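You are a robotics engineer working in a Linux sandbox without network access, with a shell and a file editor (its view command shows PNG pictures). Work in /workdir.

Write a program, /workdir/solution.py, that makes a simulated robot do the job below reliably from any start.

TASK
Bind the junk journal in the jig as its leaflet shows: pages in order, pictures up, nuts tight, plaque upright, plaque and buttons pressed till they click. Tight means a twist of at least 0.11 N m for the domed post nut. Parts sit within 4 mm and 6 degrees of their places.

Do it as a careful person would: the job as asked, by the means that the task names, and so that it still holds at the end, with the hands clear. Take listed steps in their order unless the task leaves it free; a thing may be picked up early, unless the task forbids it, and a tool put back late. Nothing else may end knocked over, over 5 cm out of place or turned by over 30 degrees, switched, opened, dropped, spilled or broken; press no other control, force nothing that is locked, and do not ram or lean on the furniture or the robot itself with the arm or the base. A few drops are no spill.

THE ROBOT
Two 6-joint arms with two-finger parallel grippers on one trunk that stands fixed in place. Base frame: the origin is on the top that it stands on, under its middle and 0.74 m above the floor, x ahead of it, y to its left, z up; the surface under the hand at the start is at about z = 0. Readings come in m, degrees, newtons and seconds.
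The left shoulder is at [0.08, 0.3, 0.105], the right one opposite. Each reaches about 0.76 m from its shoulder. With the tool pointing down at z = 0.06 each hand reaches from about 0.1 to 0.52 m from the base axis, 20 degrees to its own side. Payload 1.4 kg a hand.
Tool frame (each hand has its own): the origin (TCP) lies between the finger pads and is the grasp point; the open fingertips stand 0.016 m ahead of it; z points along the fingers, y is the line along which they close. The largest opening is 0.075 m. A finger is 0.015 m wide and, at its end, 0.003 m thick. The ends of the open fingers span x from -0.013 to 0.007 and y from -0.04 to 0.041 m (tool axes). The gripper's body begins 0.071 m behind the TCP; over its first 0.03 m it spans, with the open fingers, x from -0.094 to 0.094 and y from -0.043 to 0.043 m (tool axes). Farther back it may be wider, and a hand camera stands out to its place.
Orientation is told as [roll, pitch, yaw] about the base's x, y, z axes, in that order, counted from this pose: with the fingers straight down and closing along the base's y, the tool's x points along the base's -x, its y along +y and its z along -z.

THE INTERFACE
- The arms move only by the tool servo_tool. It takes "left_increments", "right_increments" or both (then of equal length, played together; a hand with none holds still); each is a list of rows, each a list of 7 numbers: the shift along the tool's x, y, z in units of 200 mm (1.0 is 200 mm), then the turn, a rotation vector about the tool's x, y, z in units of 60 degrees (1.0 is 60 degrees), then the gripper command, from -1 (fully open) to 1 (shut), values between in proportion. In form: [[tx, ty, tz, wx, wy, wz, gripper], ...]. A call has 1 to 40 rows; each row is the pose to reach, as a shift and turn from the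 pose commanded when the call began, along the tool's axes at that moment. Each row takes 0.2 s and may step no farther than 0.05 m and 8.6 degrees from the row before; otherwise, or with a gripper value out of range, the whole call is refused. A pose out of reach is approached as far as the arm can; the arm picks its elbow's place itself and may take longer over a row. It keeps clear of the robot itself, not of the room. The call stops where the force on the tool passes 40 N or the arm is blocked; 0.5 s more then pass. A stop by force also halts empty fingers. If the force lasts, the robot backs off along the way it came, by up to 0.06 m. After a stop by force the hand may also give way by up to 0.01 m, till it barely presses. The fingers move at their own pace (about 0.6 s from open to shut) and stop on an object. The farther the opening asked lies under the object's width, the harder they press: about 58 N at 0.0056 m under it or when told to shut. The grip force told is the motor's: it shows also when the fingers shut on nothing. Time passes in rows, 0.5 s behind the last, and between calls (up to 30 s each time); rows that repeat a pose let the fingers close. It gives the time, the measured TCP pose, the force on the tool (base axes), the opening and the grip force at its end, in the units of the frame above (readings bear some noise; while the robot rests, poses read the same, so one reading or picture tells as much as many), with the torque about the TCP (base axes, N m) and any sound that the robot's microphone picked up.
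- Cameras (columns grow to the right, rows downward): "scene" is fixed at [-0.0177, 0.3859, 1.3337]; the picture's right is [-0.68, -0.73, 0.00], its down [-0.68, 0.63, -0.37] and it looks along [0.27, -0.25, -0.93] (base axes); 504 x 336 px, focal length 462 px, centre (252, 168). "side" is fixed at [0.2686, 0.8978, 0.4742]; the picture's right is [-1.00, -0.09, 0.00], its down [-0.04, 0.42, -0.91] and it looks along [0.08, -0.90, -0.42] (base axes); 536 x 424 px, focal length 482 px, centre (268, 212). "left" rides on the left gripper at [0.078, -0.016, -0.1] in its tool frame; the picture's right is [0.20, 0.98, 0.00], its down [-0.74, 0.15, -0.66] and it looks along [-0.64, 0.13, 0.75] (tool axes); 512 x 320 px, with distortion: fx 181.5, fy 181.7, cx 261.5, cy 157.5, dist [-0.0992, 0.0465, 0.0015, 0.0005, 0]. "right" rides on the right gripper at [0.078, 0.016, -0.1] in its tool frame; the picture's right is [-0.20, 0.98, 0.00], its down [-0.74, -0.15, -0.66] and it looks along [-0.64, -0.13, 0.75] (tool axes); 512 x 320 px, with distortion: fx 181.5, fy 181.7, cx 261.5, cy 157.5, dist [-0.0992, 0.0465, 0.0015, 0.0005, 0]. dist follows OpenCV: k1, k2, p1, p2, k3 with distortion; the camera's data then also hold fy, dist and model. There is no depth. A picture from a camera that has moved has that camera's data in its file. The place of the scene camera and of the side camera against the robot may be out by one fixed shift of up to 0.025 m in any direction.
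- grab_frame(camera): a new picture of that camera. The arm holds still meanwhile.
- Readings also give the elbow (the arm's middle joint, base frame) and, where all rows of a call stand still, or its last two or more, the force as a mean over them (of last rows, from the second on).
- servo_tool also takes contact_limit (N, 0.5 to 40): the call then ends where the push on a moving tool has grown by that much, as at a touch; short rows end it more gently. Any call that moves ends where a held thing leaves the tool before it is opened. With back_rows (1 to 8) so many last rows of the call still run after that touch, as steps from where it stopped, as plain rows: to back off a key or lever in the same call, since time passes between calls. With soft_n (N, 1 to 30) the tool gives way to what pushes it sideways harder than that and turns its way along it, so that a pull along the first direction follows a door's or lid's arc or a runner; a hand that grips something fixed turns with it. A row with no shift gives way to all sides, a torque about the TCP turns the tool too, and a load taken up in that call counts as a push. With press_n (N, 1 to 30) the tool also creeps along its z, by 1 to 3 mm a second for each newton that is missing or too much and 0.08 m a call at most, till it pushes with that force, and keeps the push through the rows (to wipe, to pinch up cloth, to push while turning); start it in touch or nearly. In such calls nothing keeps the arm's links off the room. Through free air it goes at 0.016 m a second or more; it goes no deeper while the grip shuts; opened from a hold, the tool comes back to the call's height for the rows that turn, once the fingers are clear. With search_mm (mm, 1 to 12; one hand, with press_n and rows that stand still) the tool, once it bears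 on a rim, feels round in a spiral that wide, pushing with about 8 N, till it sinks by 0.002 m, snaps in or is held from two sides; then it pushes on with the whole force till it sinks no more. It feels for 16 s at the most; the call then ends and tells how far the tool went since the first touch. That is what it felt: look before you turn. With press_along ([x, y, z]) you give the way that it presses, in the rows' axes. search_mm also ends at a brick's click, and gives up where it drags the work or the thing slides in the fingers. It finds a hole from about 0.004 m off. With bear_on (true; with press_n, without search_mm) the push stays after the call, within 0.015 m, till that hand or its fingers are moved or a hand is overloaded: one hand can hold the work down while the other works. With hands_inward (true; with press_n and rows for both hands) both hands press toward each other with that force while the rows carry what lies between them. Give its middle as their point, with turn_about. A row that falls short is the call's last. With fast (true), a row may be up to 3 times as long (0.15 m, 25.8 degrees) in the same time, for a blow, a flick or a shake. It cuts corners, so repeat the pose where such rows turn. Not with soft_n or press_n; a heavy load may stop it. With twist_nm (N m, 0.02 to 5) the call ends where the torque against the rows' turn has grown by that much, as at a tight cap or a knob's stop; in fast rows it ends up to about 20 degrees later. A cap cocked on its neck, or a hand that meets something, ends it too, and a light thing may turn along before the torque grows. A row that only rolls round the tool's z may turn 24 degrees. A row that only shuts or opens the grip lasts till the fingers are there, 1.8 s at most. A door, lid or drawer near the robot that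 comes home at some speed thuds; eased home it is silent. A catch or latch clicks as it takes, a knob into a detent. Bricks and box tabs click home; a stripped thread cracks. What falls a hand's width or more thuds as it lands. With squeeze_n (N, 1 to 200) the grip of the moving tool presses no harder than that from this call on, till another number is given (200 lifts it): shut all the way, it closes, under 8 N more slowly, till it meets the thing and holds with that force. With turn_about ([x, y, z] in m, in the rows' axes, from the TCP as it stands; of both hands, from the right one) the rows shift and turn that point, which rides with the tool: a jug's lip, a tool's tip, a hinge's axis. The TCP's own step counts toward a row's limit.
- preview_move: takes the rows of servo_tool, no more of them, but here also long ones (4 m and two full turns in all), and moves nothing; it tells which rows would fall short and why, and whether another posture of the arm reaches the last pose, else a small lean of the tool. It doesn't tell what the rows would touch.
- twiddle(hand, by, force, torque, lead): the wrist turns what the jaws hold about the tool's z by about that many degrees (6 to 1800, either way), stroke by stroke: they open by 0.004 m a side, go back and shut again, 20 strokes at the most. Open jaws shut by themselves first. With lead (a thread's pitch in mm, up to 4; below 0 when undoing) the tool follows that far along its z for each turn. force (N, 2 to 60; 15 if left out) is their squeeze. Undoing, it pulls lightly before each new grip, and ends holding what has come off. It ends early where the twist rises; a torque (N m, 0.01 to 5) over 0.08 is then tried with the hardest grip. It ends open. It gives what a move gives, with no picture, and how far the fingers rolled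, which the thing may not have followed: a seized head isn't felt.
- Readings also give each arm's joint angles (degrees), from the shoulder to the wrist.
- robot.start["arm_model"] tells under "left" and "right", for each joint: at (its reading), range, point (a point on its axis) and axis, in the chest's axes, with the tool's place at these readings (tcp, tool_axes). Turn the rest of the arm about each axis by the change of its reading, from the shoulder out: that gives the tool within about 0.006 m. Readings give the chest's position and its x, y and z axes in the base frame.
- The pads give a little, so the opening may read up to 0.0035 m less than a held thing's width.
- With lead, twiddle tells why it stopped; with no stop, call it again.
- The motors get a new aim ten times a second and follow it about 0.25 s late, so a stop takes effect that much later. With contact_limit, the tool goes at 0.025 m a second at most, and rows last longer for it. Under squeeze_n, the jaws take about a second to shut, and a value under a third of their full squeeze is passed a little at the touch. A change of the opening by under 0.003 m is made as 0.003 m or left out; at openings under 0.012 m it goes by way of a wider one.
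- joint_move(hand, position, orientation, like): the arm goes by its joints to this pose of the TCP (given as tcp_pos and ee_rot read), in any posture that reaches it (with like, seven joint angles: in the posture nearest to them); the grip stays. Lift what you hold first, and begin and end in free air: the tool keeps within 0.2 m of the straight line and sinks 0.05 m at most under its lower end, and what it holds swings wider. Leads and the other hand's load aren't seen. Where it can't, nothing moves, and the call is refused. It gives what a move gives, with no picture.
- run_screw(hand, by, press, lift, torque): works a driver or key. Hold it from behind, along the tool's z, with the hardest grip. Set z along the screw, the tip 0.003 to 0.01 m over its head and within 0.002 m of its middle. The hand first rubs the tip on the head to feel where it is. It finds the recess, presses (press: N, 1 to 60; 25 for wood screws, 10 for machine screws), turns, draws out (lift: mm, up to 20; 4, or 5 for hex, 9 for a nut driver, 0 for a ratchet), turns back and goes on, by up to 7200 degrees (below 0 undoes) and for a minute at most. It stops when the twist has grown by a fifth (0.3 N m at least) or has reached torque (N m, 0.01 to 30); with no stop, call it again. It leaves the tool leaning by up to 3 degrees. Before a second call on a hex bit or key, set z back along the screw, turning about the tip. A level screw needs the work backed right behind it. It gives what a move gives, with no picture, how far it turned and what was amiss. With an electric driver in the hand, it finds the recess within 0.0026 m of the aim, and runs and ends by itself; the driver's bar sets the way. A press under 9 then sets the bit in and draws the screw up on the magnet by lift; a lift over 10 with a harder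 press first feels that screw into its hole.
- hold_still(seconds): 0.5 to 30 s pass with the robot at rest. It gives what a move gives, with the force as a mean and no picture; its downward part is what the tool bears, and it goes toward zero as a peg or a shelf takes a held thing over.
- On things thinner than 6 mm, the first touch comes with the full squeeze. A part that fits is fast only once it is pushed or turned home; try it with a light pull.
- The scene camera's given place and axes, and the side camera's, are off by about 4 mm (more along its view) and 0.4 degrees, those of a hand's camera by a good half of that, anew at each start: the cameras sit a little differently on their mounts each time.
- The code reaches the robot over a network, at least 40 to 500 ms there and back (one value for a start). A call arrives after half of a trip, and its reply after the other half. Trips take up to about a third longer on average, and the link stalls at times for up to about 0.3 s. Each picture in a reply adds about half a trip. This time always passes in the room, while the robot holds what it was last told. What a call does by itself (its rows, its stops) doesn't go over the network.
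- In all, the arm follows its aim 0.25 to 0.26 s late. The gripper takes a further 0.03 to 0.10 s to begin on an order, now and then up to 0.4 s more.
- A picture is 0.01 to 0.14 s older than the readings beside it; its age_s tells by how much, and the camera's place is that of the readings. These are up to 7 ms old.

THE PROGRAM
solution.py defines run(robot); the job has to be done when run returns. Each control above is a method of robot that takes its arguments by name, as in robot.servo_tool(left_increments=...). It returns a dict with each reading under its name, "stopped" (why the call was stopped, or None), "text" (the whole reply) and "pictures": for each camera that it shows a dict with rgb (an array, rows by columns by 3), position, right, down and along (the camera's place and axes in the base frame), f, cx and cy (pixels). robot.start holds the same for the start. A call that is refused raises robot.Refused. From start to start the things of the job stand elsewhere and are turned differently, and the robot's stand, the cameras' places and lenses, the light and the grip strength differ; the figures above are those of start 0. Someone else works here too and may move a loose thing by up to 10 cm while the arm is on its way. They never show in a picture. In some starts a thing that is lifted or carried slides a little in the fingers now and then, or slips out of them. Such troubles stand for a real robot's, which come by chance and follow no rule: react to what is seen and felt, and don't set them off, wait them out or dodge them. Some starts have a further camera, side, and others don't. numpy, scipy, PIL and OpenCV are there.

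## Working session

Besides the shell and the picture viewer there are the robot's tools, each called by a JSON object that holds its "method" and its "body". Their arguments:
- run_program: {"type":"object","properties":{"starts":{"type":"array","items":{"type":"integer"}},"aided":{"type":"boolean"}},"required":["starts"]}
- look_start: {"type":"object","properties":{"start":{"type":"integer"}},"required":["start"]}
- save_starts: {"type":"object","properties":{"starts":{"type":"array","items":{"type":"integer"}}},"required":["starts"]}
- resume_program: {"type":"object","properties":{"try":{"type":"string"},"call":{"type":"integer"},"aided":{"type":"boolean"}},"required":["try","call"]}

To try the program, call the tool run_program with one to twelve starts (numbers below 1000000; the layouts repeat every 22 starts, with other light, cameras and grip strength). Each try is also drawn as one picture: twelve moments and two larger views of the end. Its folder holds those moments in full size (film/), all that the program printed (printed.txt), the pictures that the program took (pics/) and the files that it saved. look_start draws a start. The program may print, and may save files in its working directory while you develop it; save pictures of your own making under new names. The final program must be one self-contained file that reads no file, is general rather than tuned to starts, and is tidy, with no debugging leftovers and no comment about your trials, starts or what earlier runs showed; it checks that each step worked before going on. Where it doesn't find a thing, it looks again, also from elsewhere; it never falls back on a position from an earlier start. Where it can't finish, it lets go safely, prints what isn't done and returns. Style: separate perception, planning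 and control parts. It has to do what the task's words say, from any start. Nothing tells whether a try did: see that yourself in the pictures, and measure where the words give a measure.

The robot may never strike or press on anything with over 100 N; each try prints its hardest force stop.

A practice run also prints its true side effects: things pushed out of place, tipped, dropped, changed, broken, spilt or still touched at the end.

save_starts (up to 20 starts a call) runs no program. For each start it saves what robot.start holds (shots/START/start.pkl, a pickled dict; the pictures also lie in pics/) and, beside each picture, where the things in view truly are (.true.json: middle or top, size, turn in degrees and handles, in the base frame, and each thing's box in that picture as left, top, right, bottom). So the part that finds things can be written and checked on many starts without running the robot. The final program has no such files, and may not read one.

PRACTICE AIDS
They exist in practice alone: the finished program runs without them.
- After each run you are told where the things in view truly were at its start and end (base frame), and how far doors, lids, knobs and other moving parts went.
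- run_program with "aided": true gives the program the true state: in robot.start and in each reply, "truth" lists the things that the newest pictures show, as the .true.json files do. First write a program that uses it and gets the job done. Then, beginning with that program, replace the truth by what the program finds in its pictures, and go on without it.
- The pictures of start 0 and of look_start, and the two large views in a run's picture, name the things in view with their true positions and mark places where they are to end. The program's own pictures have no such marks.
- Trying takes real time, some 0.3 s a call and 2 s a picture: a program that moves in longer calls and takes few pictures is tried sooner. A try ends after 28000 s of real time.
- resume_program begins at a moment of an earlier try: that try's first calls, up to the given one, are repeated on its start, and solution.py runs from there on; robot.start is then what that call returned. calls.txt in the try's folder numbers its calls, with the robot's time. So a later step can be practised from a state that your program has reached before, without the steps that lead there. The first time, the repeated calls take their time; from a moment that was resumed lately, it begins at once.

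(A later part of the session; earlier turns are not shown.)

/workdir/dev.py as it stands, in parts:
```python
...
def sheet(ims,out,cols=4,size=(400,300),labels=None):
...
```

View /workdir/v/a.png

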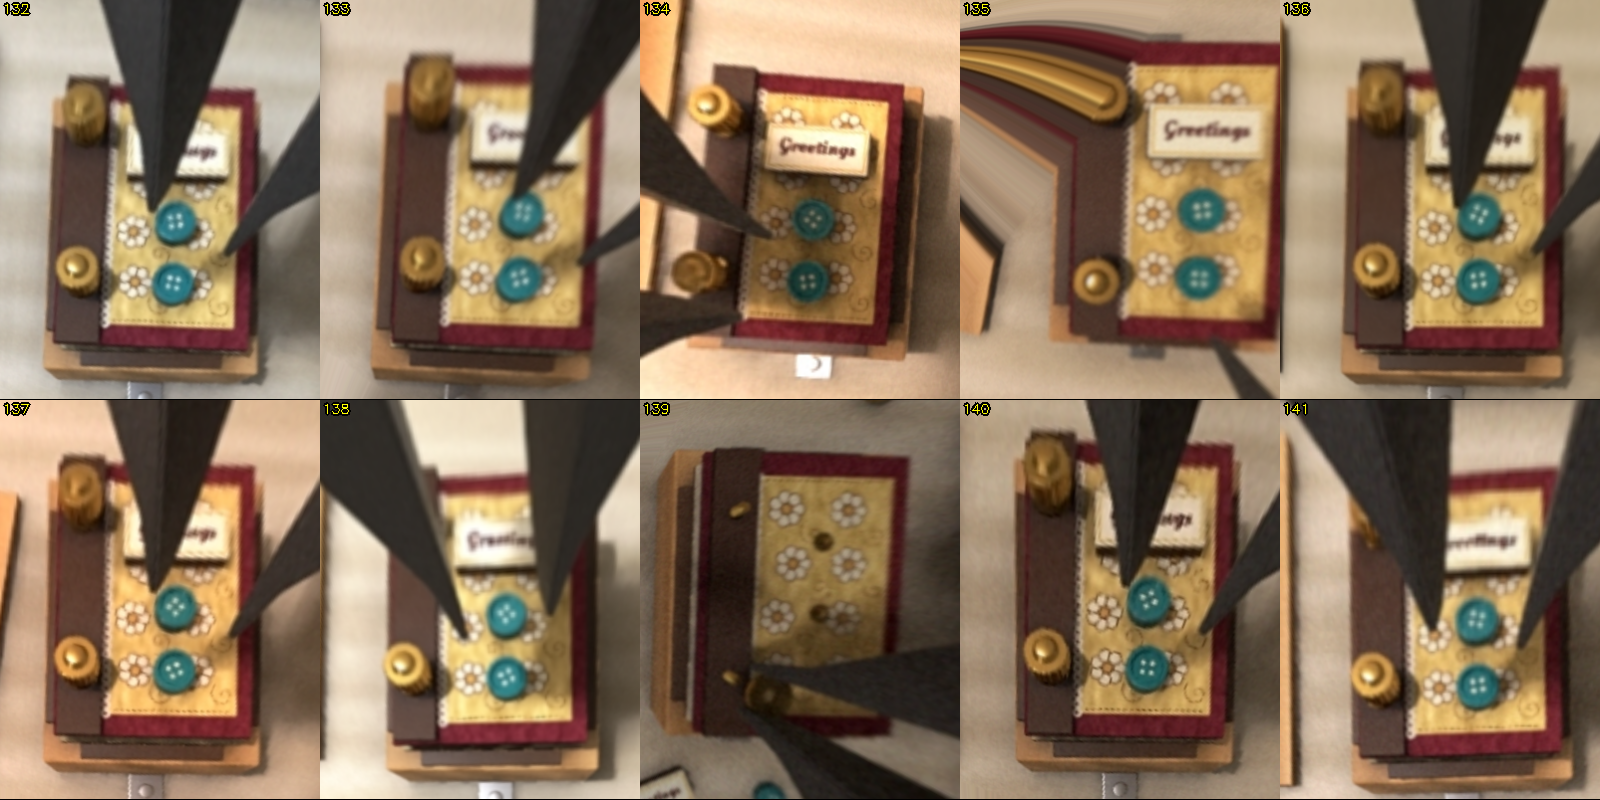

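View /workdir/v/b.png

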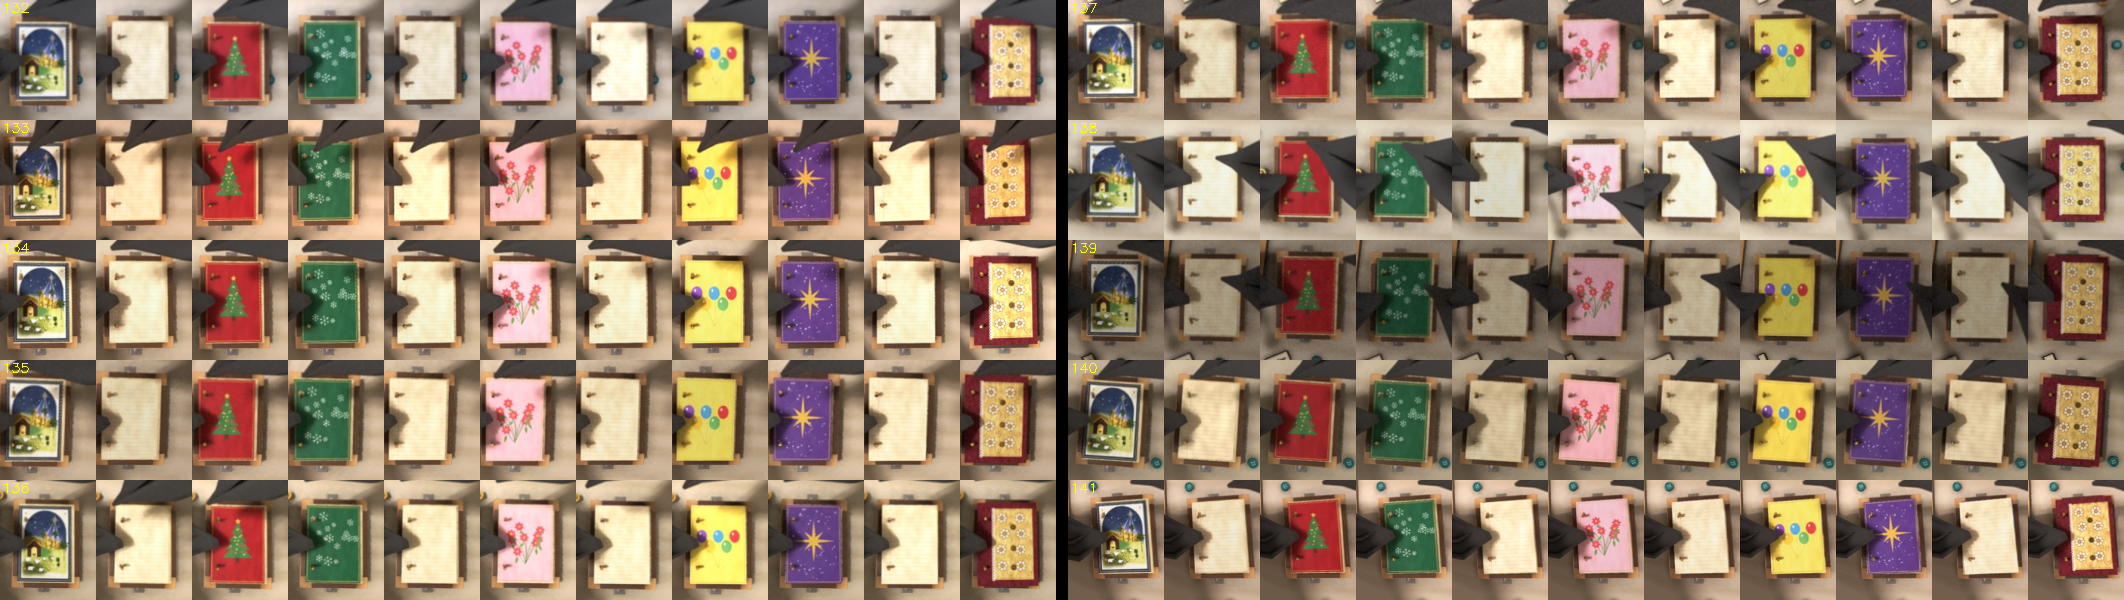

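View /workdir/v/c.png

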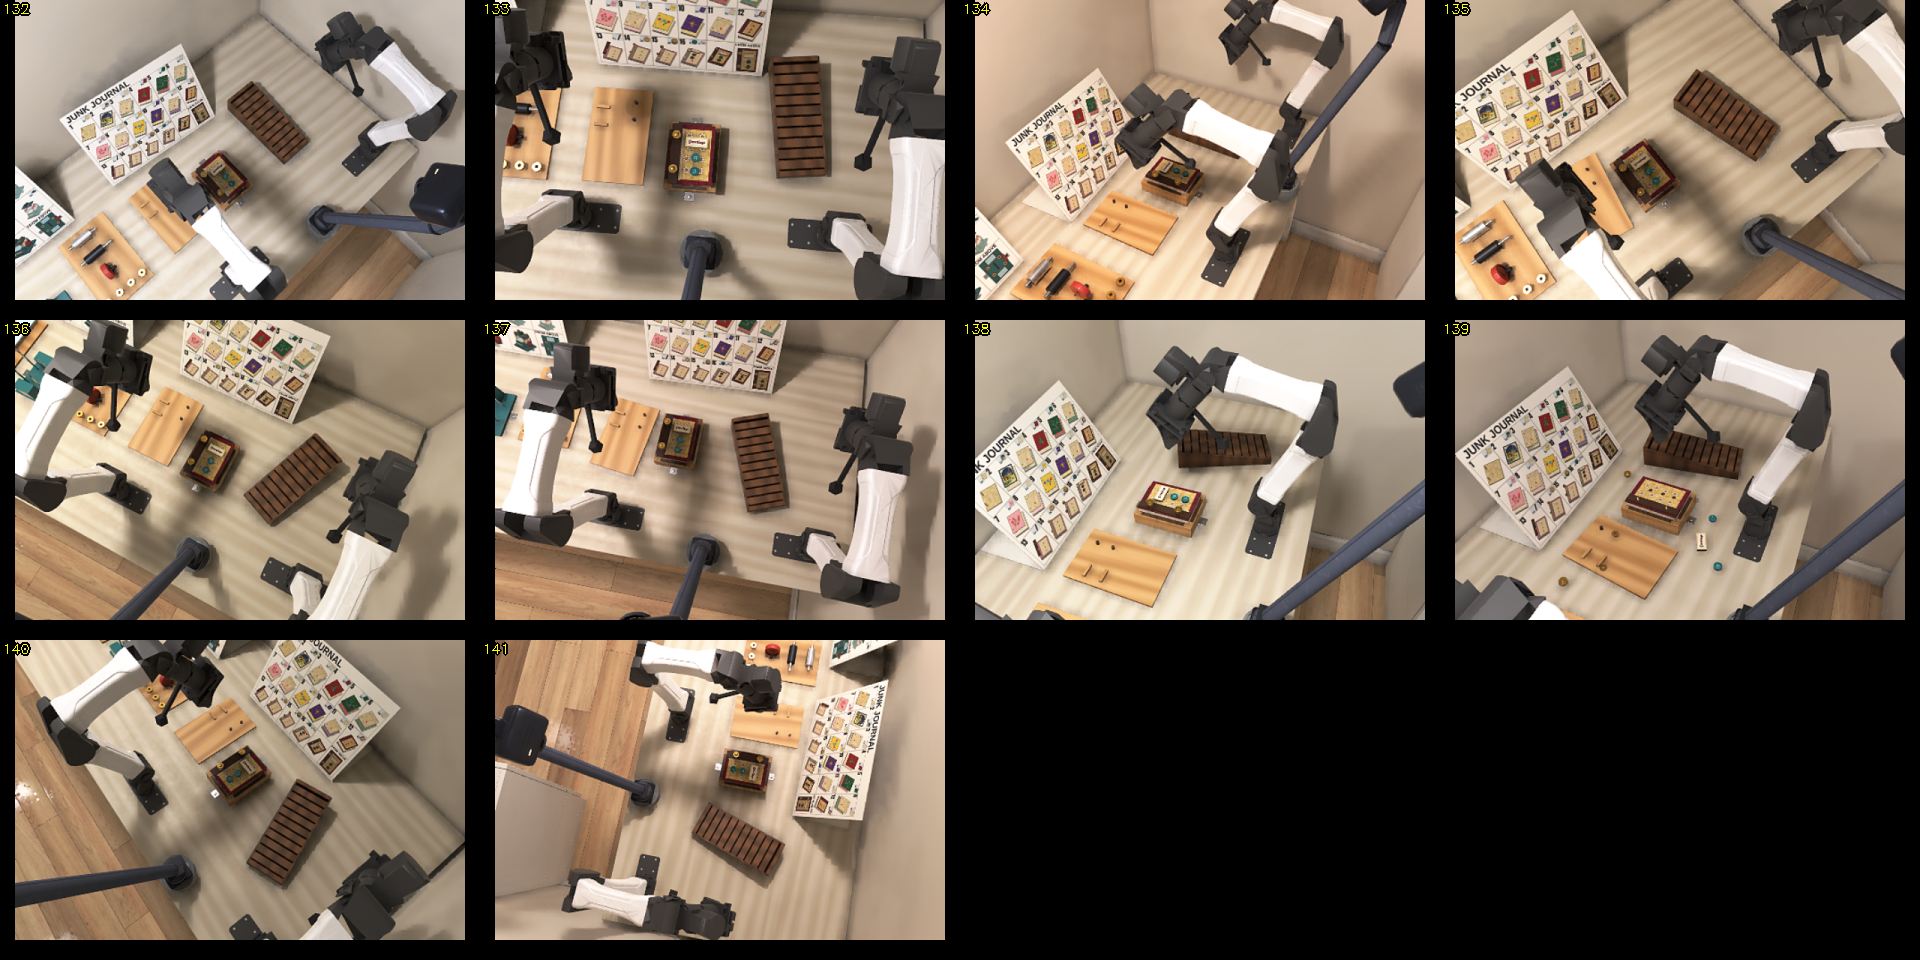

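```bash
cd /workdir && ls runs/043_start139/pics/*.png | tail -22; tail -5 runs/043_start139/calls.txt; wc -l runs/043_start139/calls.txt; grep -n grab runs/043_start139/calls.txt | tail -22; cat dev.py | head -120
```

```text
runs/043_start139/pics/575_right.png
runs/043_start139/pics/583_right.png
runs/043_start139/pics/586_right.png
runs/043_start139/pics/601_left.png
runs/043_start139/pics/610_right.png
runs/043_start139/pics/619_left.png
runs/043_start139/pics/630_right.png
runs/043_start139/pics/632_right.png
runs/043_start139/pics/635_right.png
runs/043_start139/pics/638_right.png
runs/043_start139/pics/640_right.png
runs/043_start139/pics/648_right.png
runs/043_start139/pics/652_right.png
runs/043_start139/pics/654_right.png
runs/043_start139/pics/657_right.png
runs/043_start139/pics/666_right.png
runs/043_start139/pics/671_right.png
runs/043_start139/pics/674_right.png
runs/043_start139/pics/677_right.png
runs/043_start139/pics/687_right.png
runs/043_start139/pics/702_right.png
runs/043_start139/pics/722_right.png
689 1620.9 s servo_tool
690 1627.6 s servo_tool
691 1628.8 s servo_tool
692 1630.7 s servo_tool
693 1633.7 s servo_tool
693 runs/043_start139/calls.txt
521:521 1110.0 s grab_frame
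529:529 1122.4 s grab_frame
532:532 1128.1 s grab_frame
546:546 1158.5 s grab_frame
555:555 1187.9 s grab_frame
564:564 1213.4 s grab_frame
574:574 1246.5 s grab_frame
576:576 1255.0 s grab_frame
579:579 1258.2 s grab_frame
582:582 1261.0 s grab_frame
584:584 1263.4 s grab_frame
592:592 1274.6 s grab_frame
595:595 1283.6 s grab_frame
597:597 1288.9 s grab_frame
600:600 1296.8 s grab_frame
609:609 1311.2 s grab_frame
614:614 1322.0 s grab_frame
617:617 1329.4 s grab_frame
620:620 1337.2 s grab_frame
629:629 1351.9 s grab_frame
644:644 1413.5 s grab_frame
663:663 1494.8 s grab_frame
"""development helpers (not part of the final program)"""
import os,re,pickle,json,time,glob
import numpy as np
np.set_printoptions(precision=4,suppress=True,linewidth=170)
def load(ns,*parts):
    for f in sorted(glob.glob('/workdir/src/*.py')):
        if not parts or os.path.basename(f)[0] in parts: exec(compile(open(f).read(),f,'exec'),ns)
def start_no(): return int(re.search(r'start(\d+)',os.getcwd()).group(1))
JIG={0:(.315,.135),1:(.245,.05),2:(.355,.15),3:(.335,.15),4:(.285,.095),5:(.33,.165),6:(.335,-.275),7:(.30,-.275),8:(.31,.16),9:(.345,.145),10:(.275,.10),11:(.29,.17),12:(.27,.085),13:(.325,.03),14:(.325,-.17),15:(.28,-.255),16:(.34,.05),17:(.315,.145),18:(.29,.135),19:(.33,.04),20:(.275,.085),21:(.29,.15)}
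def truth(s): return json.load(open(f'/workdir/shots/{28 if s%22==6 else s%22}/pics/000_scene.true.json'))['things']
def draw(fit,scale=3,crop=True,pad=15,vi=0):
    import cv2
    v=fit.views[vi];im=cv2.resize(np.clip(v.rgb,0,255).astype(np.uint8)[...,::-1],None,fx=scale,fy=scale,interpolation=cv2.INTER_CUBIC).copy()
    k=0;UV=None
    for e in fit.edges:
        s=fit.support[k:k+len(e)] if len(fit.offsets) else np.zeros(len(e));k+=len(e)
        if e.view is not v: continue
        T=fit.T;UV=v.project(e.local@T[:3,:3].T+T[:3,3])
        for (u,w),q in zip(UV,s): cv2.circle(im,(int((u+.5)*scale),int((w+.5)*scale)),1,(0,255,0) if q>.3 else (0,0,255),-1)
    if crop and UV is not None:
        a=np.maximum(UV.min(0)-pad,0)*scale;b=(UV.max(0)+pad)*scale;im=im[int(a[1]):int(b[1]),int(a[0]):int(b[0])]
    return im
def sheet(ims,out,cols=4,size=(400,300),labels=None):
    import cv2
    rows=-(-len(ims)//cols);M=np.zeros((rows*size[1],cols*size[0],3),np.uint8)
    for k,im in enumerate(ims):
        if im is None or not im.size: continue
        s=min(size[0]/im.shape[1],size[1]/im.shape[0]);im=cv2.resize(im,(max(1,int(im.shape[1]*s)),max(1,int(im.shape[0]*s))),interpolation=cv2.INTER_AREA if s<1 else cv2.INTER_CUBIC)
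        y,x=k//cols*size[1],k%cols*size[0];M[y:y+im.shape[0],x:x+im.shape[1]]=im
        if labels:
            for c,t in(((0,0,0),3),((0,255,255),1)): cv2.putText(M,str(labels[k]),(x+2,y+13),0,.45,c,t)
    cv2.imwrite(out,M)
class Rec:
    """records all calls and replies"""
    def __init__(s,robot): s.r=robot;s.start=robot.start;s.Refused=robot.Refused;s.log=[('start',{},robot.start)]
    def __getattr__(s,n):
        def f(**k):
            r=getattr(s.r,n)(**k);s.log.append((n,k,r));return r
        return f
    def save(s): pickle.dump(s.log,open('rec.pkl','wb'))

class Dbg:
    """debug hooks: log file, drawn fits, call counting"""
    def __init__(s,ns,robot=None):
        s.ns=ns;s.n=0;s.t0=time.process_time();s.f=open('log.txt','a');s.robot=robot;os.makedirs('f',exist_ok=True)
        ns.update(note=s.note,show=s.show,show_view=s.show_view)
    def note(s,*a):
        r=s.robot
        print(f'[{getattr(r,"calls",0)} {getattr(r,"t",0):.0f}s c{time.process_time()-s.t0:.0f}]',*[f'{x:.3f}' if isinstance(x,float) else (np.round(x,4) if isinstance(x,np.ndarray) else x) for x in a],file=s.f,flush=True)
    def show(s,fit,tag,*a):
        import cv2
        s.n+=1;d=s.ns['difference'](fit.guess,fit.T)
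        s.note(f'#{s.n} {tag} match {fit.match:.2f}/{len(fit.offsets)} d',(d[:3]*1e3).round(1),np.degrees(d[3:]).round(1),*[x.round(1) if isinstance(x,np.ndarray) else x for x in a])
        cv2.imwrite(f'f/{s.n:03d}_{tag}.jpg',draw(fit,2,False),[1,88])
        if s.ns['DEV'].get('keep',1):
            g=dict(fit.__dict__);g['views']=[s.slim(v) for v in fit.views];g['edges']=[];g['shape']=s.dump(fit.shape);g['around']=[(T,s.dump(x)) for T,x in fit.around]
            pickle.dump(g,open(f'f/{s.n:03d}.pkl','wb'))
    def dump(s,shape): return [(type(x).__name__,x.__dict__) for x in shape]
    def slim(s,v):
        d=dict(v.__dict__);d['rgb']=v.rgb.astype(np.uint8);d.pop('tones');d['robot_depth']=v.robot_depth.astype(np.float16);return d
    def show_view(s,v,tag,*a):
        import cv2
        s.n+=1;s.note(f'#{s.n} {tag}',*a);cv2.imwrite(f'f/{s.n:03d}_{tag}.jpg',v.rgb[...,::-1].astype(np.uint8),[1,92])
        if s.ns['DEV'].get('keep',1): pickle.dump(dict(views=[s.slim(v)]),open(f'f/{s.n:03d}.pkl','wb'))
def unview(ns,d):
    import cv2
    v=ns['View'].__new__(ns['View']);v.__dict__.update(d);v.rgb=v.rgb.astype(np.float32);v.tones=ns['tones'](cv2.GaussianBlur(v.rgb,(0,0),.6));v.robot_depth=v.robot_depth.astype(float);return v
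def unfit(ns,path):
    g=pickle.load(open(path,'rb'));vs=[unview(ns,d) for d in g['views']]
    if 'shape' not in g: return vs[0]
    def sh(L):
        o=[]
        for n,d in L: x=ns[n].__new__(ns[n]);x.__dict__.update(d);o.append(x)
        return o
    f=ns['Fit'](vs,sh(g['shape']),g['guess'],g['loose'],[(T,sh(x)) for T,x in g['around']],g['behind']);f.x=g['x'];return f
class Count:
    """counts calls and logs the replies' remarks"""
    def __init__(s,robot): s.r=robot;s.start=robot.start;s.Refused=robot.Refused;s.calls=0;s.t=0;s.f=open('replies.txt','a');s.last=robot.start
    def __getattr__(s,n):
        def f(**k):
            r=getattr(s.r,n)(**k);s.calls+=1;s.t=r.get('time_s',s.t);s.last=r
            if n!='grab_frame':
                h=k.get('hand') or ('left' if 'left_increments' in k else 'right')
                odd=[l for l in r['text'].splitlines() if not re.match(r'(left|right|chest|time)[_ ][a-z_ \']+:',l)]
                print(s.calls,n,h,{a:(len(b) if a.endswith('ments') else b) for a,b in k.items()},'t',s.t,'stop',r['stopped'],'p',r[h+'_tcp_pos'],'F',r[h+'_wrist_force'],'M',r[h+'_wrist_torque'],'o',r[h+'_opening'],r[h+'_gripper_force'],odd,file=s.f,flush=True)
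            return r
        return f
def harness(ns,robot,main):
    import traceback
    robot=Count(robot);d=Dbg(ns,robot)
    try: main(robot)
    except Exception:
        t=traceback.format_exc();d.note(t);print(t.splitlines()[-1])
    print('calls',robot.calls,'t',robot.t,'cpu',round(time.process_time()-d.t0))

# ---- checkpoints: the program's state at a call, for resume_program
import io
class _P(pickle.Pickler):
    def __init__(s,f,ns,robot): super().__init__(f);s.ns=ns;s.robot=robot
    def persistent_id(s,o):
        if o is s.robot: return ('robot',)
        if isinstance(o,type) and s.ns.get(o.__name__) is o and not o.__module__.startswith(('scipy','numpy')): return ('class',o.__name__)
class _U(pickle.Unpickler):
    def __init__(s,f,ns,robot): super().__init__(f);s.ns=ns;s.robot=robot
    def persistent_load(s,p): return s.robot if p[0]=='robot' else s.ns[p[1]]
def save(ns,robot,state,tag):
    os.makedirs('ck',exist_ok=True)
    last=robot.last
    with open(f'ck/{tag}_{robot.calls}.pkl','wb') as f: _P(f,ns,robot).dump(state)
    ns['note']('checkpoint',tag,robot.calls)
def restore(ns,robot,run,tag):
    path=sorted(glob.glob(f'/workdir/runs/{run}/ck/{tag}_*.pkl'))[-1]
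    if robot is not None and hasattr(robot,'calls'): robot.calls=int(re.search(r'_(\d+).pkl',path)[1])
    return _U(open(path,'rb'),ns,robot).load()
```

```bash
cd /workdir && cat src/e_plans_small.py
```

```text
# =============================================================================
# Planning: the small parts
# =============================================================================

PART_ORDER = [("strip", POSTS.mean(0)), ("washer", POSTS[0]), ("washer", POSTS[1]), ("nut", POSTS[0]), ("nut", POSTS[1]),
              ("plaque", STUDS[0]), ("button", STUDS[1]), ("button", STUDS[2])]
SNAPPING = ("button", "plaque")
TIP_DEPTHS = {"strip": 0.005, "washer": 0.0035, "nut": 0.006, "button": 0.002, "plaque": 0.0025}
LEANS = (-45, -28, -21, -15, -7, 0, 8, 17, 30, 45, 56)
FINGER_ROOM = 0.012
APPROACH = 0.05
HOVER = 0.022
STUD_HEIGHT = 0.0035
THREAD_LEAD = 0.0008
STROKE_STEP = 8
TIGHT = 0.16
TRUNK_ROOM = Box(pose((-0.1, 0, 0.58)), (0.157, 0.045, 0.5))

# How far below the pin's top each part is sent, how far it must sink to count as being on the pin,
# and the lowest and the highest that the pin's top is believed to be, against where it is expected.
SINKING = {"strip": (0.011, 0.0055, -0.003, 0.002), "washer": (0.008, 0.0033, -0.002, 0.0005),
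           "nut": (0.007, 0.0016, -0.008, 0.01), "button": (0.007, 0.0016, -0.004, 0.01),
           "plaque": (0.007, 0.0016, -0.004, 0.01)}


def table_points(bench):
    """A grid over the table round the jig, wherever a part could lie."""
    grid = np.array(list(itertools.product(*(np.arange(low + 0.01, high - 0.01, 0.015) for low, high in SEARCH_AREA), [0.008])))
    points = apply(bench.jig, grid)
    free = points[:, 0] > 0.07
    for T, size in ((bench.jig, JIG_SIZE), (bench.rack, RACK_SIZE)):
        free &= (np.abs(apply(inverse(T), points)[:, :2]) > size[:2] / 2 + 0.008).any(1)
    for hand in HANDS:
        free &= np.linalg.norm(points[:, :2] - arm_base(hand)[:2], axis=1) > 0.06
    return points[free]


def next_patch(bench, points):
    """The patch of these points that is most worth a look, its middle first."""
    distance = np.linalg.norm(points[:, None] - points, axis=-1)
    worth = np.exp(-0.5 * (np.linalg.norm(points - bench.jig[:3, 3] - 0.06 * Y, axis=1) / 0.2) ** 2)
    best = np.argmax(np.exp(-0.5 * (distance / 0.07) ** 2) @ worth)
    near = np.argsort(distance[best])[:(distance[best] < 0.13).sum()]
    return points[near[::len(near) // 40 + 1]]


def home_box(hand, tight=False):
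    """The room round an arm's foot that it needs for itself; `tight` is the least, when it leans out of the way."""
    return Box(pose(arm_base(hand)), (0.062, 0.062, 0.1) if tight else (0.13, 0.11, 0.3))


def best_lookout(models, bench, postures, sight, seed):
    """The hand and the posture that suit a sight best; `postures` are those that the arms are in."""
    for _ in range(4):
        choices = []
        for hand, model in models.items():
            q, merit = viewpoints(Space(model, hand_balls(hand, 0), [*obstacles(bench), home_box(other(hand))]), sight, seed)
            merit -= 0.2 * effort(q, postures[hand]) + norm(sight.points[0, :2] - arm_base(hand)[:2])
            choices += [(merit[k], hand, q[k]) for k in np.argsort(-merit)[:1]]
        if choices:
            return max(choices, key=lambda choice: choice[0])[1:]
        sight = sight._replace(cone=sight.cone + 8, distances=(sight.distances[0], sight.distances[1] + 0.04))
    raise Trouble("no hand finds a place to look from")


def seat_of(bench, kind, spot):
    """The pose that a part has when it is home over that spot of the jig."""
    below = {"washer": ["strip"], "nut": ["strip", "washer"]}.get(kind, [])
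    return bench.jig @ pose(spot + (stack_top(LEAFLET_ORDER) + sum(PART_SIZES[name][2] for name in below)) * Z)


def spins(kind):
    """The turns about its own z that leave a part as it is."""
    return pose(R=turns(2, {"strip": [0, 180], "plaque": [0]}.get(kind, np.arange(0, 360, 15))))


def part_balls(kind, T):
    """Balls that cover a part with the pose T."""
    size = np.array(PART_SIZES[kind])
    long = int(np.argmax(size))
    steps = np.linspace(-1, 1, int(size[long] / 0.021) + 1) * max(size[long] / 2 - 0.01, 0)
    return placed(T, np.array([[*(step * np.eye(3)[long] + size[2] / 2 * Z), 0.012] for step in steps]))


def part_outline(kind):
    """Points on the edges of a part, among them those that it can stand on."""
    eye = np.array([9, 9, -9])
    return np.vstack([apply(solid.T, points) for solid in part_shape(kind) for points in solid.outline(eye, 0.001)[0]])


def hint_box(hint):
    half = {"strip": (0.072, 0.012), "plaque": (0.013, 0.027)}.get(hint.look, (0.011, 0.011))
    return Box(level(hint.T), (*half, hint.T[2, 3] + (0.009 if hint.look == "brass" else 0.003)))


def small_obstacles(bench, near, reach=0.15, spare=0.002):
    """Boxes round the low things within a hand's reach of a point, widened by `spare`, but for a part that lies there."""
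    wider = np.array([spare, spare, 0])
    boxes = [Box(bench.tray, TRAY_SIZE * [0.5, 0.5, 1] + wider), Box(bench.jig, CLAMP_SIZE * [0.5, 0.5, 1] + wider),
             Box(bench.jig, (*COVER_SIZE[:2] / 2, stack_top(bench.laid))), *post_boxes(bench)]
    boxes += [Box(pose(arm_base(hand) * [1, 1, 0]), (0.037, 0.1, 0.02)) for hand in HANDS]
    boxes += [Box(part.T, np.array(PART_SIZES[part.kind]) * [0.5, 0.5, 1]) for part in bench.mounted]
    for kind, T in bench.tray_parts():
        if kind == "strip":
            boxes += [Box(level(T) @ pose(side * 0.022 * X), (0.004 + spare, 0.018, T[2, 3])) for side in (-1, 1)]
        elif norm((T[:3, 3] - near)[:2]) > 0.008:
            boxes.append(Box(level(T), (0.009, 0.009, T[2, 3] + 0.002)))
    boxes += [hint_box(hint) for hint in bench.likely_hints() if norm((hint.T[:3, 3] - near)[:2]) > 0.011]
    return [box for box in boxes if box.gap(np.array([[*near, reach]])) < 0]


def work_space(model, bench, near, width, tight=False):
    """The room for a hand that works at a point with a part of that width between its fingers; `tight` spares little."""
    leaflet = max(0.205, near[0] - bench.jig[0, 3] + 0.025)
    boxes = [*obstacles(bench, jig_top=LINING, floor=0.0, leaflet=leaflet), home_box(other(model.hand), tight),
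             *small_obstacles(bench, near, spare=0.0 if tight else 0.002), *[TRUNK_ROOM] * (not tight)]
    return Space(model, fine_hand_balls(model.hand, width, width + FINGER_ROOM), boxes, own_gap=0.009 if tight else 0.016)


def fitness(space, tools, distance=APPROACH):
    """How well the arm can work at each tool pose, coming from `distance` behind: about 1 is well, below 0 not at all."""
    q = space.model.joints(np.stack([tools, backed(tools, distance / 3), backed(tools, distance)], 1))
    result = np.minimum((np.minimum(joint_room(q), (np.nan_to_num(q[..., 2]) - 25) / 2).min(1) - 2) / 14, 1)
    able = np.flatnonzero(result > 0)
    if len(able):
        gap = space.gaps(q[able, 0]).min(1)
        result[able] = np.where(gap > 0.0005, result[able], -1)
        able = able[gap > 0.0005]
    if len(able):
        gap = space.gaps(q[able, 1:].reshape(-1, 6)).min(1).reshape(-1, 2)
        result[able] = np.minimum(result[able], np.where(gap > 0.0005, 0.3 + gap / [0.02, 0.03], -1).min(1))
    return result


class Grasp(NamedTuple):
    """A hold on a small part, the width between the fingers, and whether the part can go home in this hold."""
    hold: Hold
    width: float
    final: bool


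def pinches(kind, stance):
    """Ways to pinch a part in that stance: the tool's poses in its frame, the widths, and how sure each pinch is."""
    size, up = PART_SIZES[kind], stance[2, :3]
    if is_round(kind):
        level_line = unit(np.cross(up, Z)) if tilt_of(stance) > 1 else X
        lines = [(turn(Z, angle) @ level_line, size[0]) for angle in range(0, 360, 15)]
    else:
        lines = [(side * np.eye(3)[axis], size[axis]) for side in (-1, 1) for axis in (0, 1) if size[axis] < 0.06]
    found, asides = [], (-0.003, 0, 0.003, *{"strip": (-0.045, 0.045), "plaque": (-0.015, 0.015)}.get(kind, ()))
    shares = (1, 0.7, 0.4) if tilt_of(stance) > 45 else (1, 0.6, 0.2, -0.4 if size[2] > 0.005 else 0.08)
    for (across, width), lean, share, aside in itertools.product(lines, LEANS, shares, asides):
        if abs(across @ up) < 0.45 and (lean * aside <= 0 if abs(aside) < 0.01 else width < 0.03):
            along = turn(across, -lean) @ unit(across * (across @ up) - up)
            R = np.stack([np.cross(across, along), across, along], 1)
            tip = size[2] / 2 * Z + aside * unit(np.cross(across, -up)) + share * TIP_DEPTHS[kind] * along
            sureness = share - 2.5 * np.sqrt(abs(aside)) - 5 * width - abs(across @ up)
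            found.append((pose(tip - FINGER_REACH * along, R), width, sureness))
    return (np.array(column) for column in zip(*found))


def release_lift(hand, hold, width):
    """How far above its seat a part must be let go, because the fingertips reach below it."""
    tips = placed(hold, fine_hand_balls(hand, width))
    return float(np.clip(0.001 - (tips[:, 2] - tips[:, 3]).min(), 0, 0.006))


def best_seat(model, bench, kind, seat, hold, width):
    """The way round in which the arm best gets a held part home, and how well."""
    seats, lift = seat @ spins(kind), max(release_lift(model.hand, hold, width), 0.004)
    space = work_space(model, bench, seat[:3, 3], width)
    merits = fitness(space, shifted(seats, lift * Z) @ hold, POST_TOP + HOVER - seat[2, 3])
    q = model.joints(seats @ hold)
    if kind in SNAPPING and merits.max() > 0:
        pressed = np.array([pressing(model.hand, rest, seat[:3, 3], 32) for rest in q[merits > 0]])
        merits[merits > 0] *= np.where(Space(model, space.carried, [], own_gap=0.009).clearance(pressed) > 0, 1, 0.3)
    merits += np.minimum(joint_room(q), 0) - 0.002 * np.nan_to_num(np.abs(q[:, 5]))
    return seats[np.argmax(merits)], merits.max()


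def grasp_options(model, bench, kind, stance, seat):
    """Grasps of a part in that stance, and their merits, wherever it lies: the sooner it gets home, the better."""
    options, homes = [], {}
    for T, width, sureness in zip(*pinches(kind, stance)):
        lean, home = np.degrees(np.arccos(max(-1, min(-T[2, 2], 1)))), -1
        if tilt_of(stance) < 3 and (norm(T[:2, 3]) < 1e-4 and lean < 1 if kind == "nut" else lean < 31):
            way = tuple(np.r_[T[2], () if is_round(kind) else T[:2, [1, 3]].ravel()].round(3))
            if way not in homes:
                homes[way] = best_seat(model, bench, kind, seat, T, width)[1]
            home = homes[way]
        left_over = max(lean - (45 if T[2, 0] < 0 else 28), 0)
        prospect = (1 + min(home, 0.7) if home > 0 else 0) - lean / 60 - (left_over > 20)
        options.append((sureness + prospect, Grasp(Hold(model.hand, T), width, home > 0)))
    return options


def workable(model, bench, near, places, grasps, tight=False):
    """Fitness of each grasp for a part at each of the poses `places`, as an array (places, grasps)."""
    holds, widths = np.array([grasp.hold.T for grasp in grasps]), np.array([grasp.width for grasp in grasps])
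    merits = np.zeros((len(places), len(grasps)))
    for width in set(widths):
        tools = (places[:, None] @ holds[widths == width]).reshape(-1, 4, 4)
        merits[:, widths == width] = fitness(work_space(model, bench, near, width, tight), tools).reshape(len(places), -1)
    return np.where(merits > 0, np.minimum(merits, 0.7), -np.inf)


def plan_grasp(models, bench, part, seat, failed=()):
    """The best grasp of a lying part, unlike the holds that have failed; None if there is none."""
    choices = []
    for model in models.values():
        merits, grasps = zip(*grasp_options(model, bench, part.kind, part.T, seat))
        merits -= 0.7 * np.array([wear(grasp.hold, failed) for grasp in grasps])
        for tight in (False, True):
            room = workable(model, bench, part_middle(part), part.T[None], grasps, tight)[0]
            choices += zip(room + merits - 1.5 * tight, grasps)
    merit, grasp = max(choices, key=lambda choice: choice[0])
    return grasp if merit > -np.inf else None


def elbow_room(bench, points, near):
    """For points on the table: how far the nearest thing is, but for a part at `near`, and how unhandy they are to the arms."""
    boxes = obstacles(bench)[1:] + small_obstacles(bench, near, reach=1.0)
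    room = np.min([box.gap(np.append(points, 0 * points[..., :1], -1)[..., None, :]) for box in boxes], 0)
    reach = np.min([np.abs(np.linalg.norm((points - arm_base(hand))[..., :2], axis=-1) - 0.28) for hand in HANDS], 0)
    return room, reach + np.maximum(0.15 - points[..., 0], 0)


def plan_shove(models, bench, part, failed=()):
    """How shut fingers stand behind a part, unlike the holds that have failed, and their way to push it into the open."""
    middle, outline = part_middle(part), apply(part.T, part_outline(part.kind))
    foot = np.array([*middle[:2], outline[:, 2].min() + 0.002])
    ways = np.array([length * turn(Z, angle) @ X for length in (0.03, 0.05) for angle in range(0, 360, 15)])
    room, reach = elbow_room(bench, foot + np.linspace(0, ways, 8), middle)
    worth = 25 * np.minimum(room[-1], 0.05) - 8 * reach[-1] - 200 * np.maximum(min(room[0, 0], 0.012) - room.min(0), 0)
    attitudes = Rotation.random(2000, random_state=0).as_matrix()
    upright = pose(R=attitudes[attitudes[:, 2, 2] < -0.6])
    tips = placed(upright, np.vstack([TIP_BALLS[:8], TIP_BALLS[:8] * [1, -1, 1, 1]]))
    ends = np.c_[tips[:, :4, :2].mean(1), (tips[..., 2] - tips[..., 3]).min(1)]
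    choices = []
    for hand, model in models.items():
        space = work_space(model, bench, middle, 0.0, tight=True)
        for way, value in zip(ways, worth):
            along = unit(way)
            front = ((tips[..., :3] - ends[:, None]) @ along + tips[..., 3]).max(1)
            behind = front - ((outline - middle) @ along).min() + 0.004
            tools = shifted(upright, foot - ends - behind[:, None] * along)
            tools = tools[tools[:, :3, 2] @ along > -0.4]
            merits = np.minimum(fitness(space, tools, 0.03), fitness(space, shifted(tools, way), 0.03))
            merits = np.where(merits > 0, merits + 2 * np.abs(tools[:, :3, 1] @ along), -np.inf)
            hold = Hold(hand, inverse(part.T) @ tools[np.argmax(merits)])
            choices.append((value + 0.3 * merits.max() - 0.7 * wear(hold, failed), hold, way))
    merit, *choice = max(choices, key=lambda choice: choice[0])
    if merit == -np.inf:
        raise Trouble(f"no hand can get at the {part.kind} where it lies")
    return choice


def free_spots(bench, kind, near, count=10):
    """Places on the table, well apart, that have room for a part and are handy to the arms."""
    points = table_points(bench) * [1, 1, 0]
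    room, reach = elbow_room(bench, points, bench.jig[:3, 3])
    room -= max(PART_SIZES[kind]) / 2
    worth = 25 * np.minimum(room, 0.03) - 3 * reach - np.linalg.norm(points - near, axis=1)
    spots = []
    for k in np.argsort(-worth):
        if len(spots) < count and room[k] > 0.004 and all(norm(points[k] - spot) > 0.03 for _, spot in spots):
            spots.append((worth[k], points[k]))
    return spots


def best_grasps(model, bench, kind, stance, seat, count=24):
    """The merits and the grasps that are best for a part in that stance, one for each attitude of the hand."""
    options = sorted(grasp_options(model, bench, kind, stance, seat), key=lambda option: option[0])
    merits, grasps = zip(*{grasp.hold.T[:3, :3].round(2).tobytes(): (merit, grasp) for merit, grasp in options}.values())
    best = np.argsort(merits)[::-1][:count]
    return np.array(merits)[best], [grasps[k] for k in best]


def plan_set_down(models, bench, part, grasp, seat):
    """The pose at which to let a part go on the table, upright if that can be, so that it can be taken better."""
    (hand, hold), kind, yaws = grasp.hold, part.kind, turns(2, np.arange(0, 360, 15))
    middle, outline = PART_SIZES[kind][2] / 2 * Z, part_outline(kind)
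    table, fingers = Box(pose(-Z), (9, 9, 1)), fine_hand_balls(hand, grasp.width)

    def standing(spot, attitudes):
        return pose(spot - (attitudes @ (outline - middle).T)[:, 2].min(1)[:, None] * Z, attitudes) @ pose(-middle)

    for stance, tips in ((np.eye(3), np.arange(-20, 21, 5)), (part.T[:3, :3], np.zeros(1))):
        later = [(model, *best_grasps(model, bench, kind, pose(R=stance), seat)) for model in models.values()]
        best, most = None, -np.inf
        for worth, spot in free_spots(bench, kind, part.T[:3, 3]):
            rests = shifted(standing(spot, yaws @ stance), 0.004 * Z)
            outlook = worth + np.max([(workable(model, bench, spot, rests, grasps) + merits).max(1)
                                      for model, merits, grasps in later], 0)
            for tip in tips:
                places = standing(spot, yaws @ stance @ turn(hold[:3, 1], tip))
                drop = max(0.001 - table.gap(placed(places[0] @ hold, fingers)), 0)
                if drop < 0.005:
                    places = shifted(places, drop * Z)
                    merits = workable(models[hand], bench, spot, places, [grasp])[:, 0] + outlook - 100 * drop - abs(tip) / 30
                    if merits.max() > most:
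                        best, most = places[np.argmax(merits)], merits.max()
        if best is not None:
            return best
    raise Trouble(f"there is no place to set the {kind} down")


def plan_put_away(space, bench, load):
    """A posture in which a hand has its load low over a free part of the table."""
    spots = table_points(bench)[::3] * [1, 1, 0]
    tools = pose(spots, Rotation.random(len(spots) * 40, random_state=0).as_matrix().reshape(40, -1, 3, 3)).reshape(-1, 4, 4)
    balls = placed(tools, space.carried)
    tools[:, 2, 3] += 0.027 - (balls[..., 2] - balls[..., 3]).min(1)
    q, height = space.model.joints(tools), placed(tools, load)[..., 2].max(1)
    for k in np.argsort(np.where(joint_room(q) > 3, height, np.inf))[:300]:
        if space.clearance(q[k, None])[0] > 0.004:
            return q[k]
    raise Trouble("there is no free place on the table")


def next_peck(aims, landings, spread):
    """The aim most likely to find a hole about `spread` from the origin, after these misses; half of their slip is real."""
    if not aims:
        return np.zeros(3)
    slip = 0.5 * np.mean(np.subtract(landings, aims), axis=0) * [1, 1, 0]
    grid = np.moveaxis(np.mgrid[-20:21, -20:21, 0:1][..., 0], 0, -1) * 0.00025
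    chance = np.exp(-0.5 * (grid ** 2).sum(-1) / spread ** 2)
    for place in landings - slip:
        chance *= 1 - 0.9 * np.exp(-(np.linalg.norm(grid[..., :2] - place[:2], axis=-1) / 0.0011) ** 4)
    return grid.reshape(-1, 3)[np.argmax(ndimage.gaussian_filter(chance, 2))] - slip


def is_caught(aims, landings):
    """Whether a part has stayed in one place wherever it was sent, as it does when it is on its pin."""
    sent, went = (np.array(places)[:, :2] - np.mean(places, axis=0)[:2] for places in (aims, landings))
    return (sent ** 2).sum() > 0.005 ** 2 and (sent * went).sum() < 0.4 * (sent ** 2).sum()


def stirring(radius, twist):
    """Small motions once round a circle and back to its middle, with turns to and fro by `twist` degrees."""
    circle = [flat_pose(radius * turn(Z, angle) @ Y, twist * np.sin(np.radians(2 * angle))) for angle in range(0, 360, 45)]
    return [*circle, pose()]


def stroke_angles(model, bench, seat, hold, width):
    """The turns of a nut, falling from the greatest to the least, through which the hand can follow it from `seat`."""
    angles = np.arange(240, -241, -STROKE_STEP)
    space = work_space(model, bench, seat[:3, 3], width)
    q = model.joints(shifted(seat @ pose(R=turns(2, angles)), 0.004 * Z) @ hold)
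    able = (joint_room(q) > 6) & (space.gaps(q).min(1) > 0) | (angles == 0)
    able[1:] &= ~(np.abs(np.diff(q, axis=0)).max(1) > 20)
    stretches = ndimage.label(able)[0]
    return angles[stretches == stretches[angles == 0]]
```

```bash
cd /workdir && python - <<'E'
import cv2,dev,glob
fs=sorted(glob.glob('runs/043_start139/pics/*_right.png'))[-9:]
dev.sheet([cv2.imread(f) for f in fs],'v/a.png',3,(640,400),[f.split('/')[-1] for f in fs])
ims=[cv2.imread(f)[150:290,170:330] for f in fs[-6:]]
dev.sheet([cv2.convertScaleAbs(i,alpha=1.8) for i in ims],'v/b.png',3,(640,560),[f.split('/')[-1] for f in fs[-6:]])
E
sed -n 615,693p runs/043_start139/calls.txt | awk '{printf "%s %s %s | ", $1,$2,substr($4,1,5)}'
```

```text
615 1323.8 servo | 616 1329.3 servo | 617 1329.4 grab_ | 618 1334.8 servo | 619 1337.1 servo | 620 1337.2 grab_ | 621 1338.9 servo | 622 1340.5 servo | 623 1341.9 servo | 624 1343.4 servo | 625 1344.6 servo | 626 1345.8 servo | 627 1347.5 servo | 628 1351.8 servo | 629 1351.9 grab_ | 630 1356.2 servo | 631 1359.5 servo | 632 1364.1 servo | 633 1368.8 servo | 634 1373.4 servo | 635 1378.1 servo | 636 1382.7 servo | 637 1387.4 servo | 638 1392.2 servo | 639 1396.9 servo | 640 1401.8 servo | 641 1406.5 servo | 642 1411.3 servo | 643 1413.3 servo | 644 1413.5 grab_ | 645 1417.2 servo | 646 1420.5 servo | 647 1425.6 servo | 648 1430.4 servo | 649 1435.1 servo | 650 1439.9 servo | 651 1444.8 servo | 652 1449.4 servo | 653 1454.1 servo | 654 1459.0 servo | 655 1463.8 servo | 656 1468.7 servo | 657 1473.3 servo | 658 1478.0 servo | 659 1482.9 servo | 660 1487.7 servo | 661 1492.6 servo | 662 1494.6 servo | 663 1494.8 grab_ | 664 1498.5 servo | 665 1501.8 servo | 666 1506.6 servo | 667 1511.3 servo | 668 1516.2 servo | 669 1521.0 servo | 670 1525.7 servo | 671 1530.3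 servo | 672 1535.2 servo | 673 1540.1 servo | 674 1544.9 servo | 675 1549.8 servo | 676 1554.8 servo | 677 1559.5 servo | 678 1564.3 servo | 679 1569.2 servo | 680 1574.1 servo | 681 1579.1 servo | 682 1584.2 servo | 683 1589.0 servo | 684 1594.1 servo | 685 1596.1 servo | 686 1597.4 servo | 687 1605.2 servo | 688 1613.2 servo | 689 1620.9 servo | 690 1627.6 servo | 691 1628.8 servo | 692 1630.7 servo | 693 1633.7 servo | 
```

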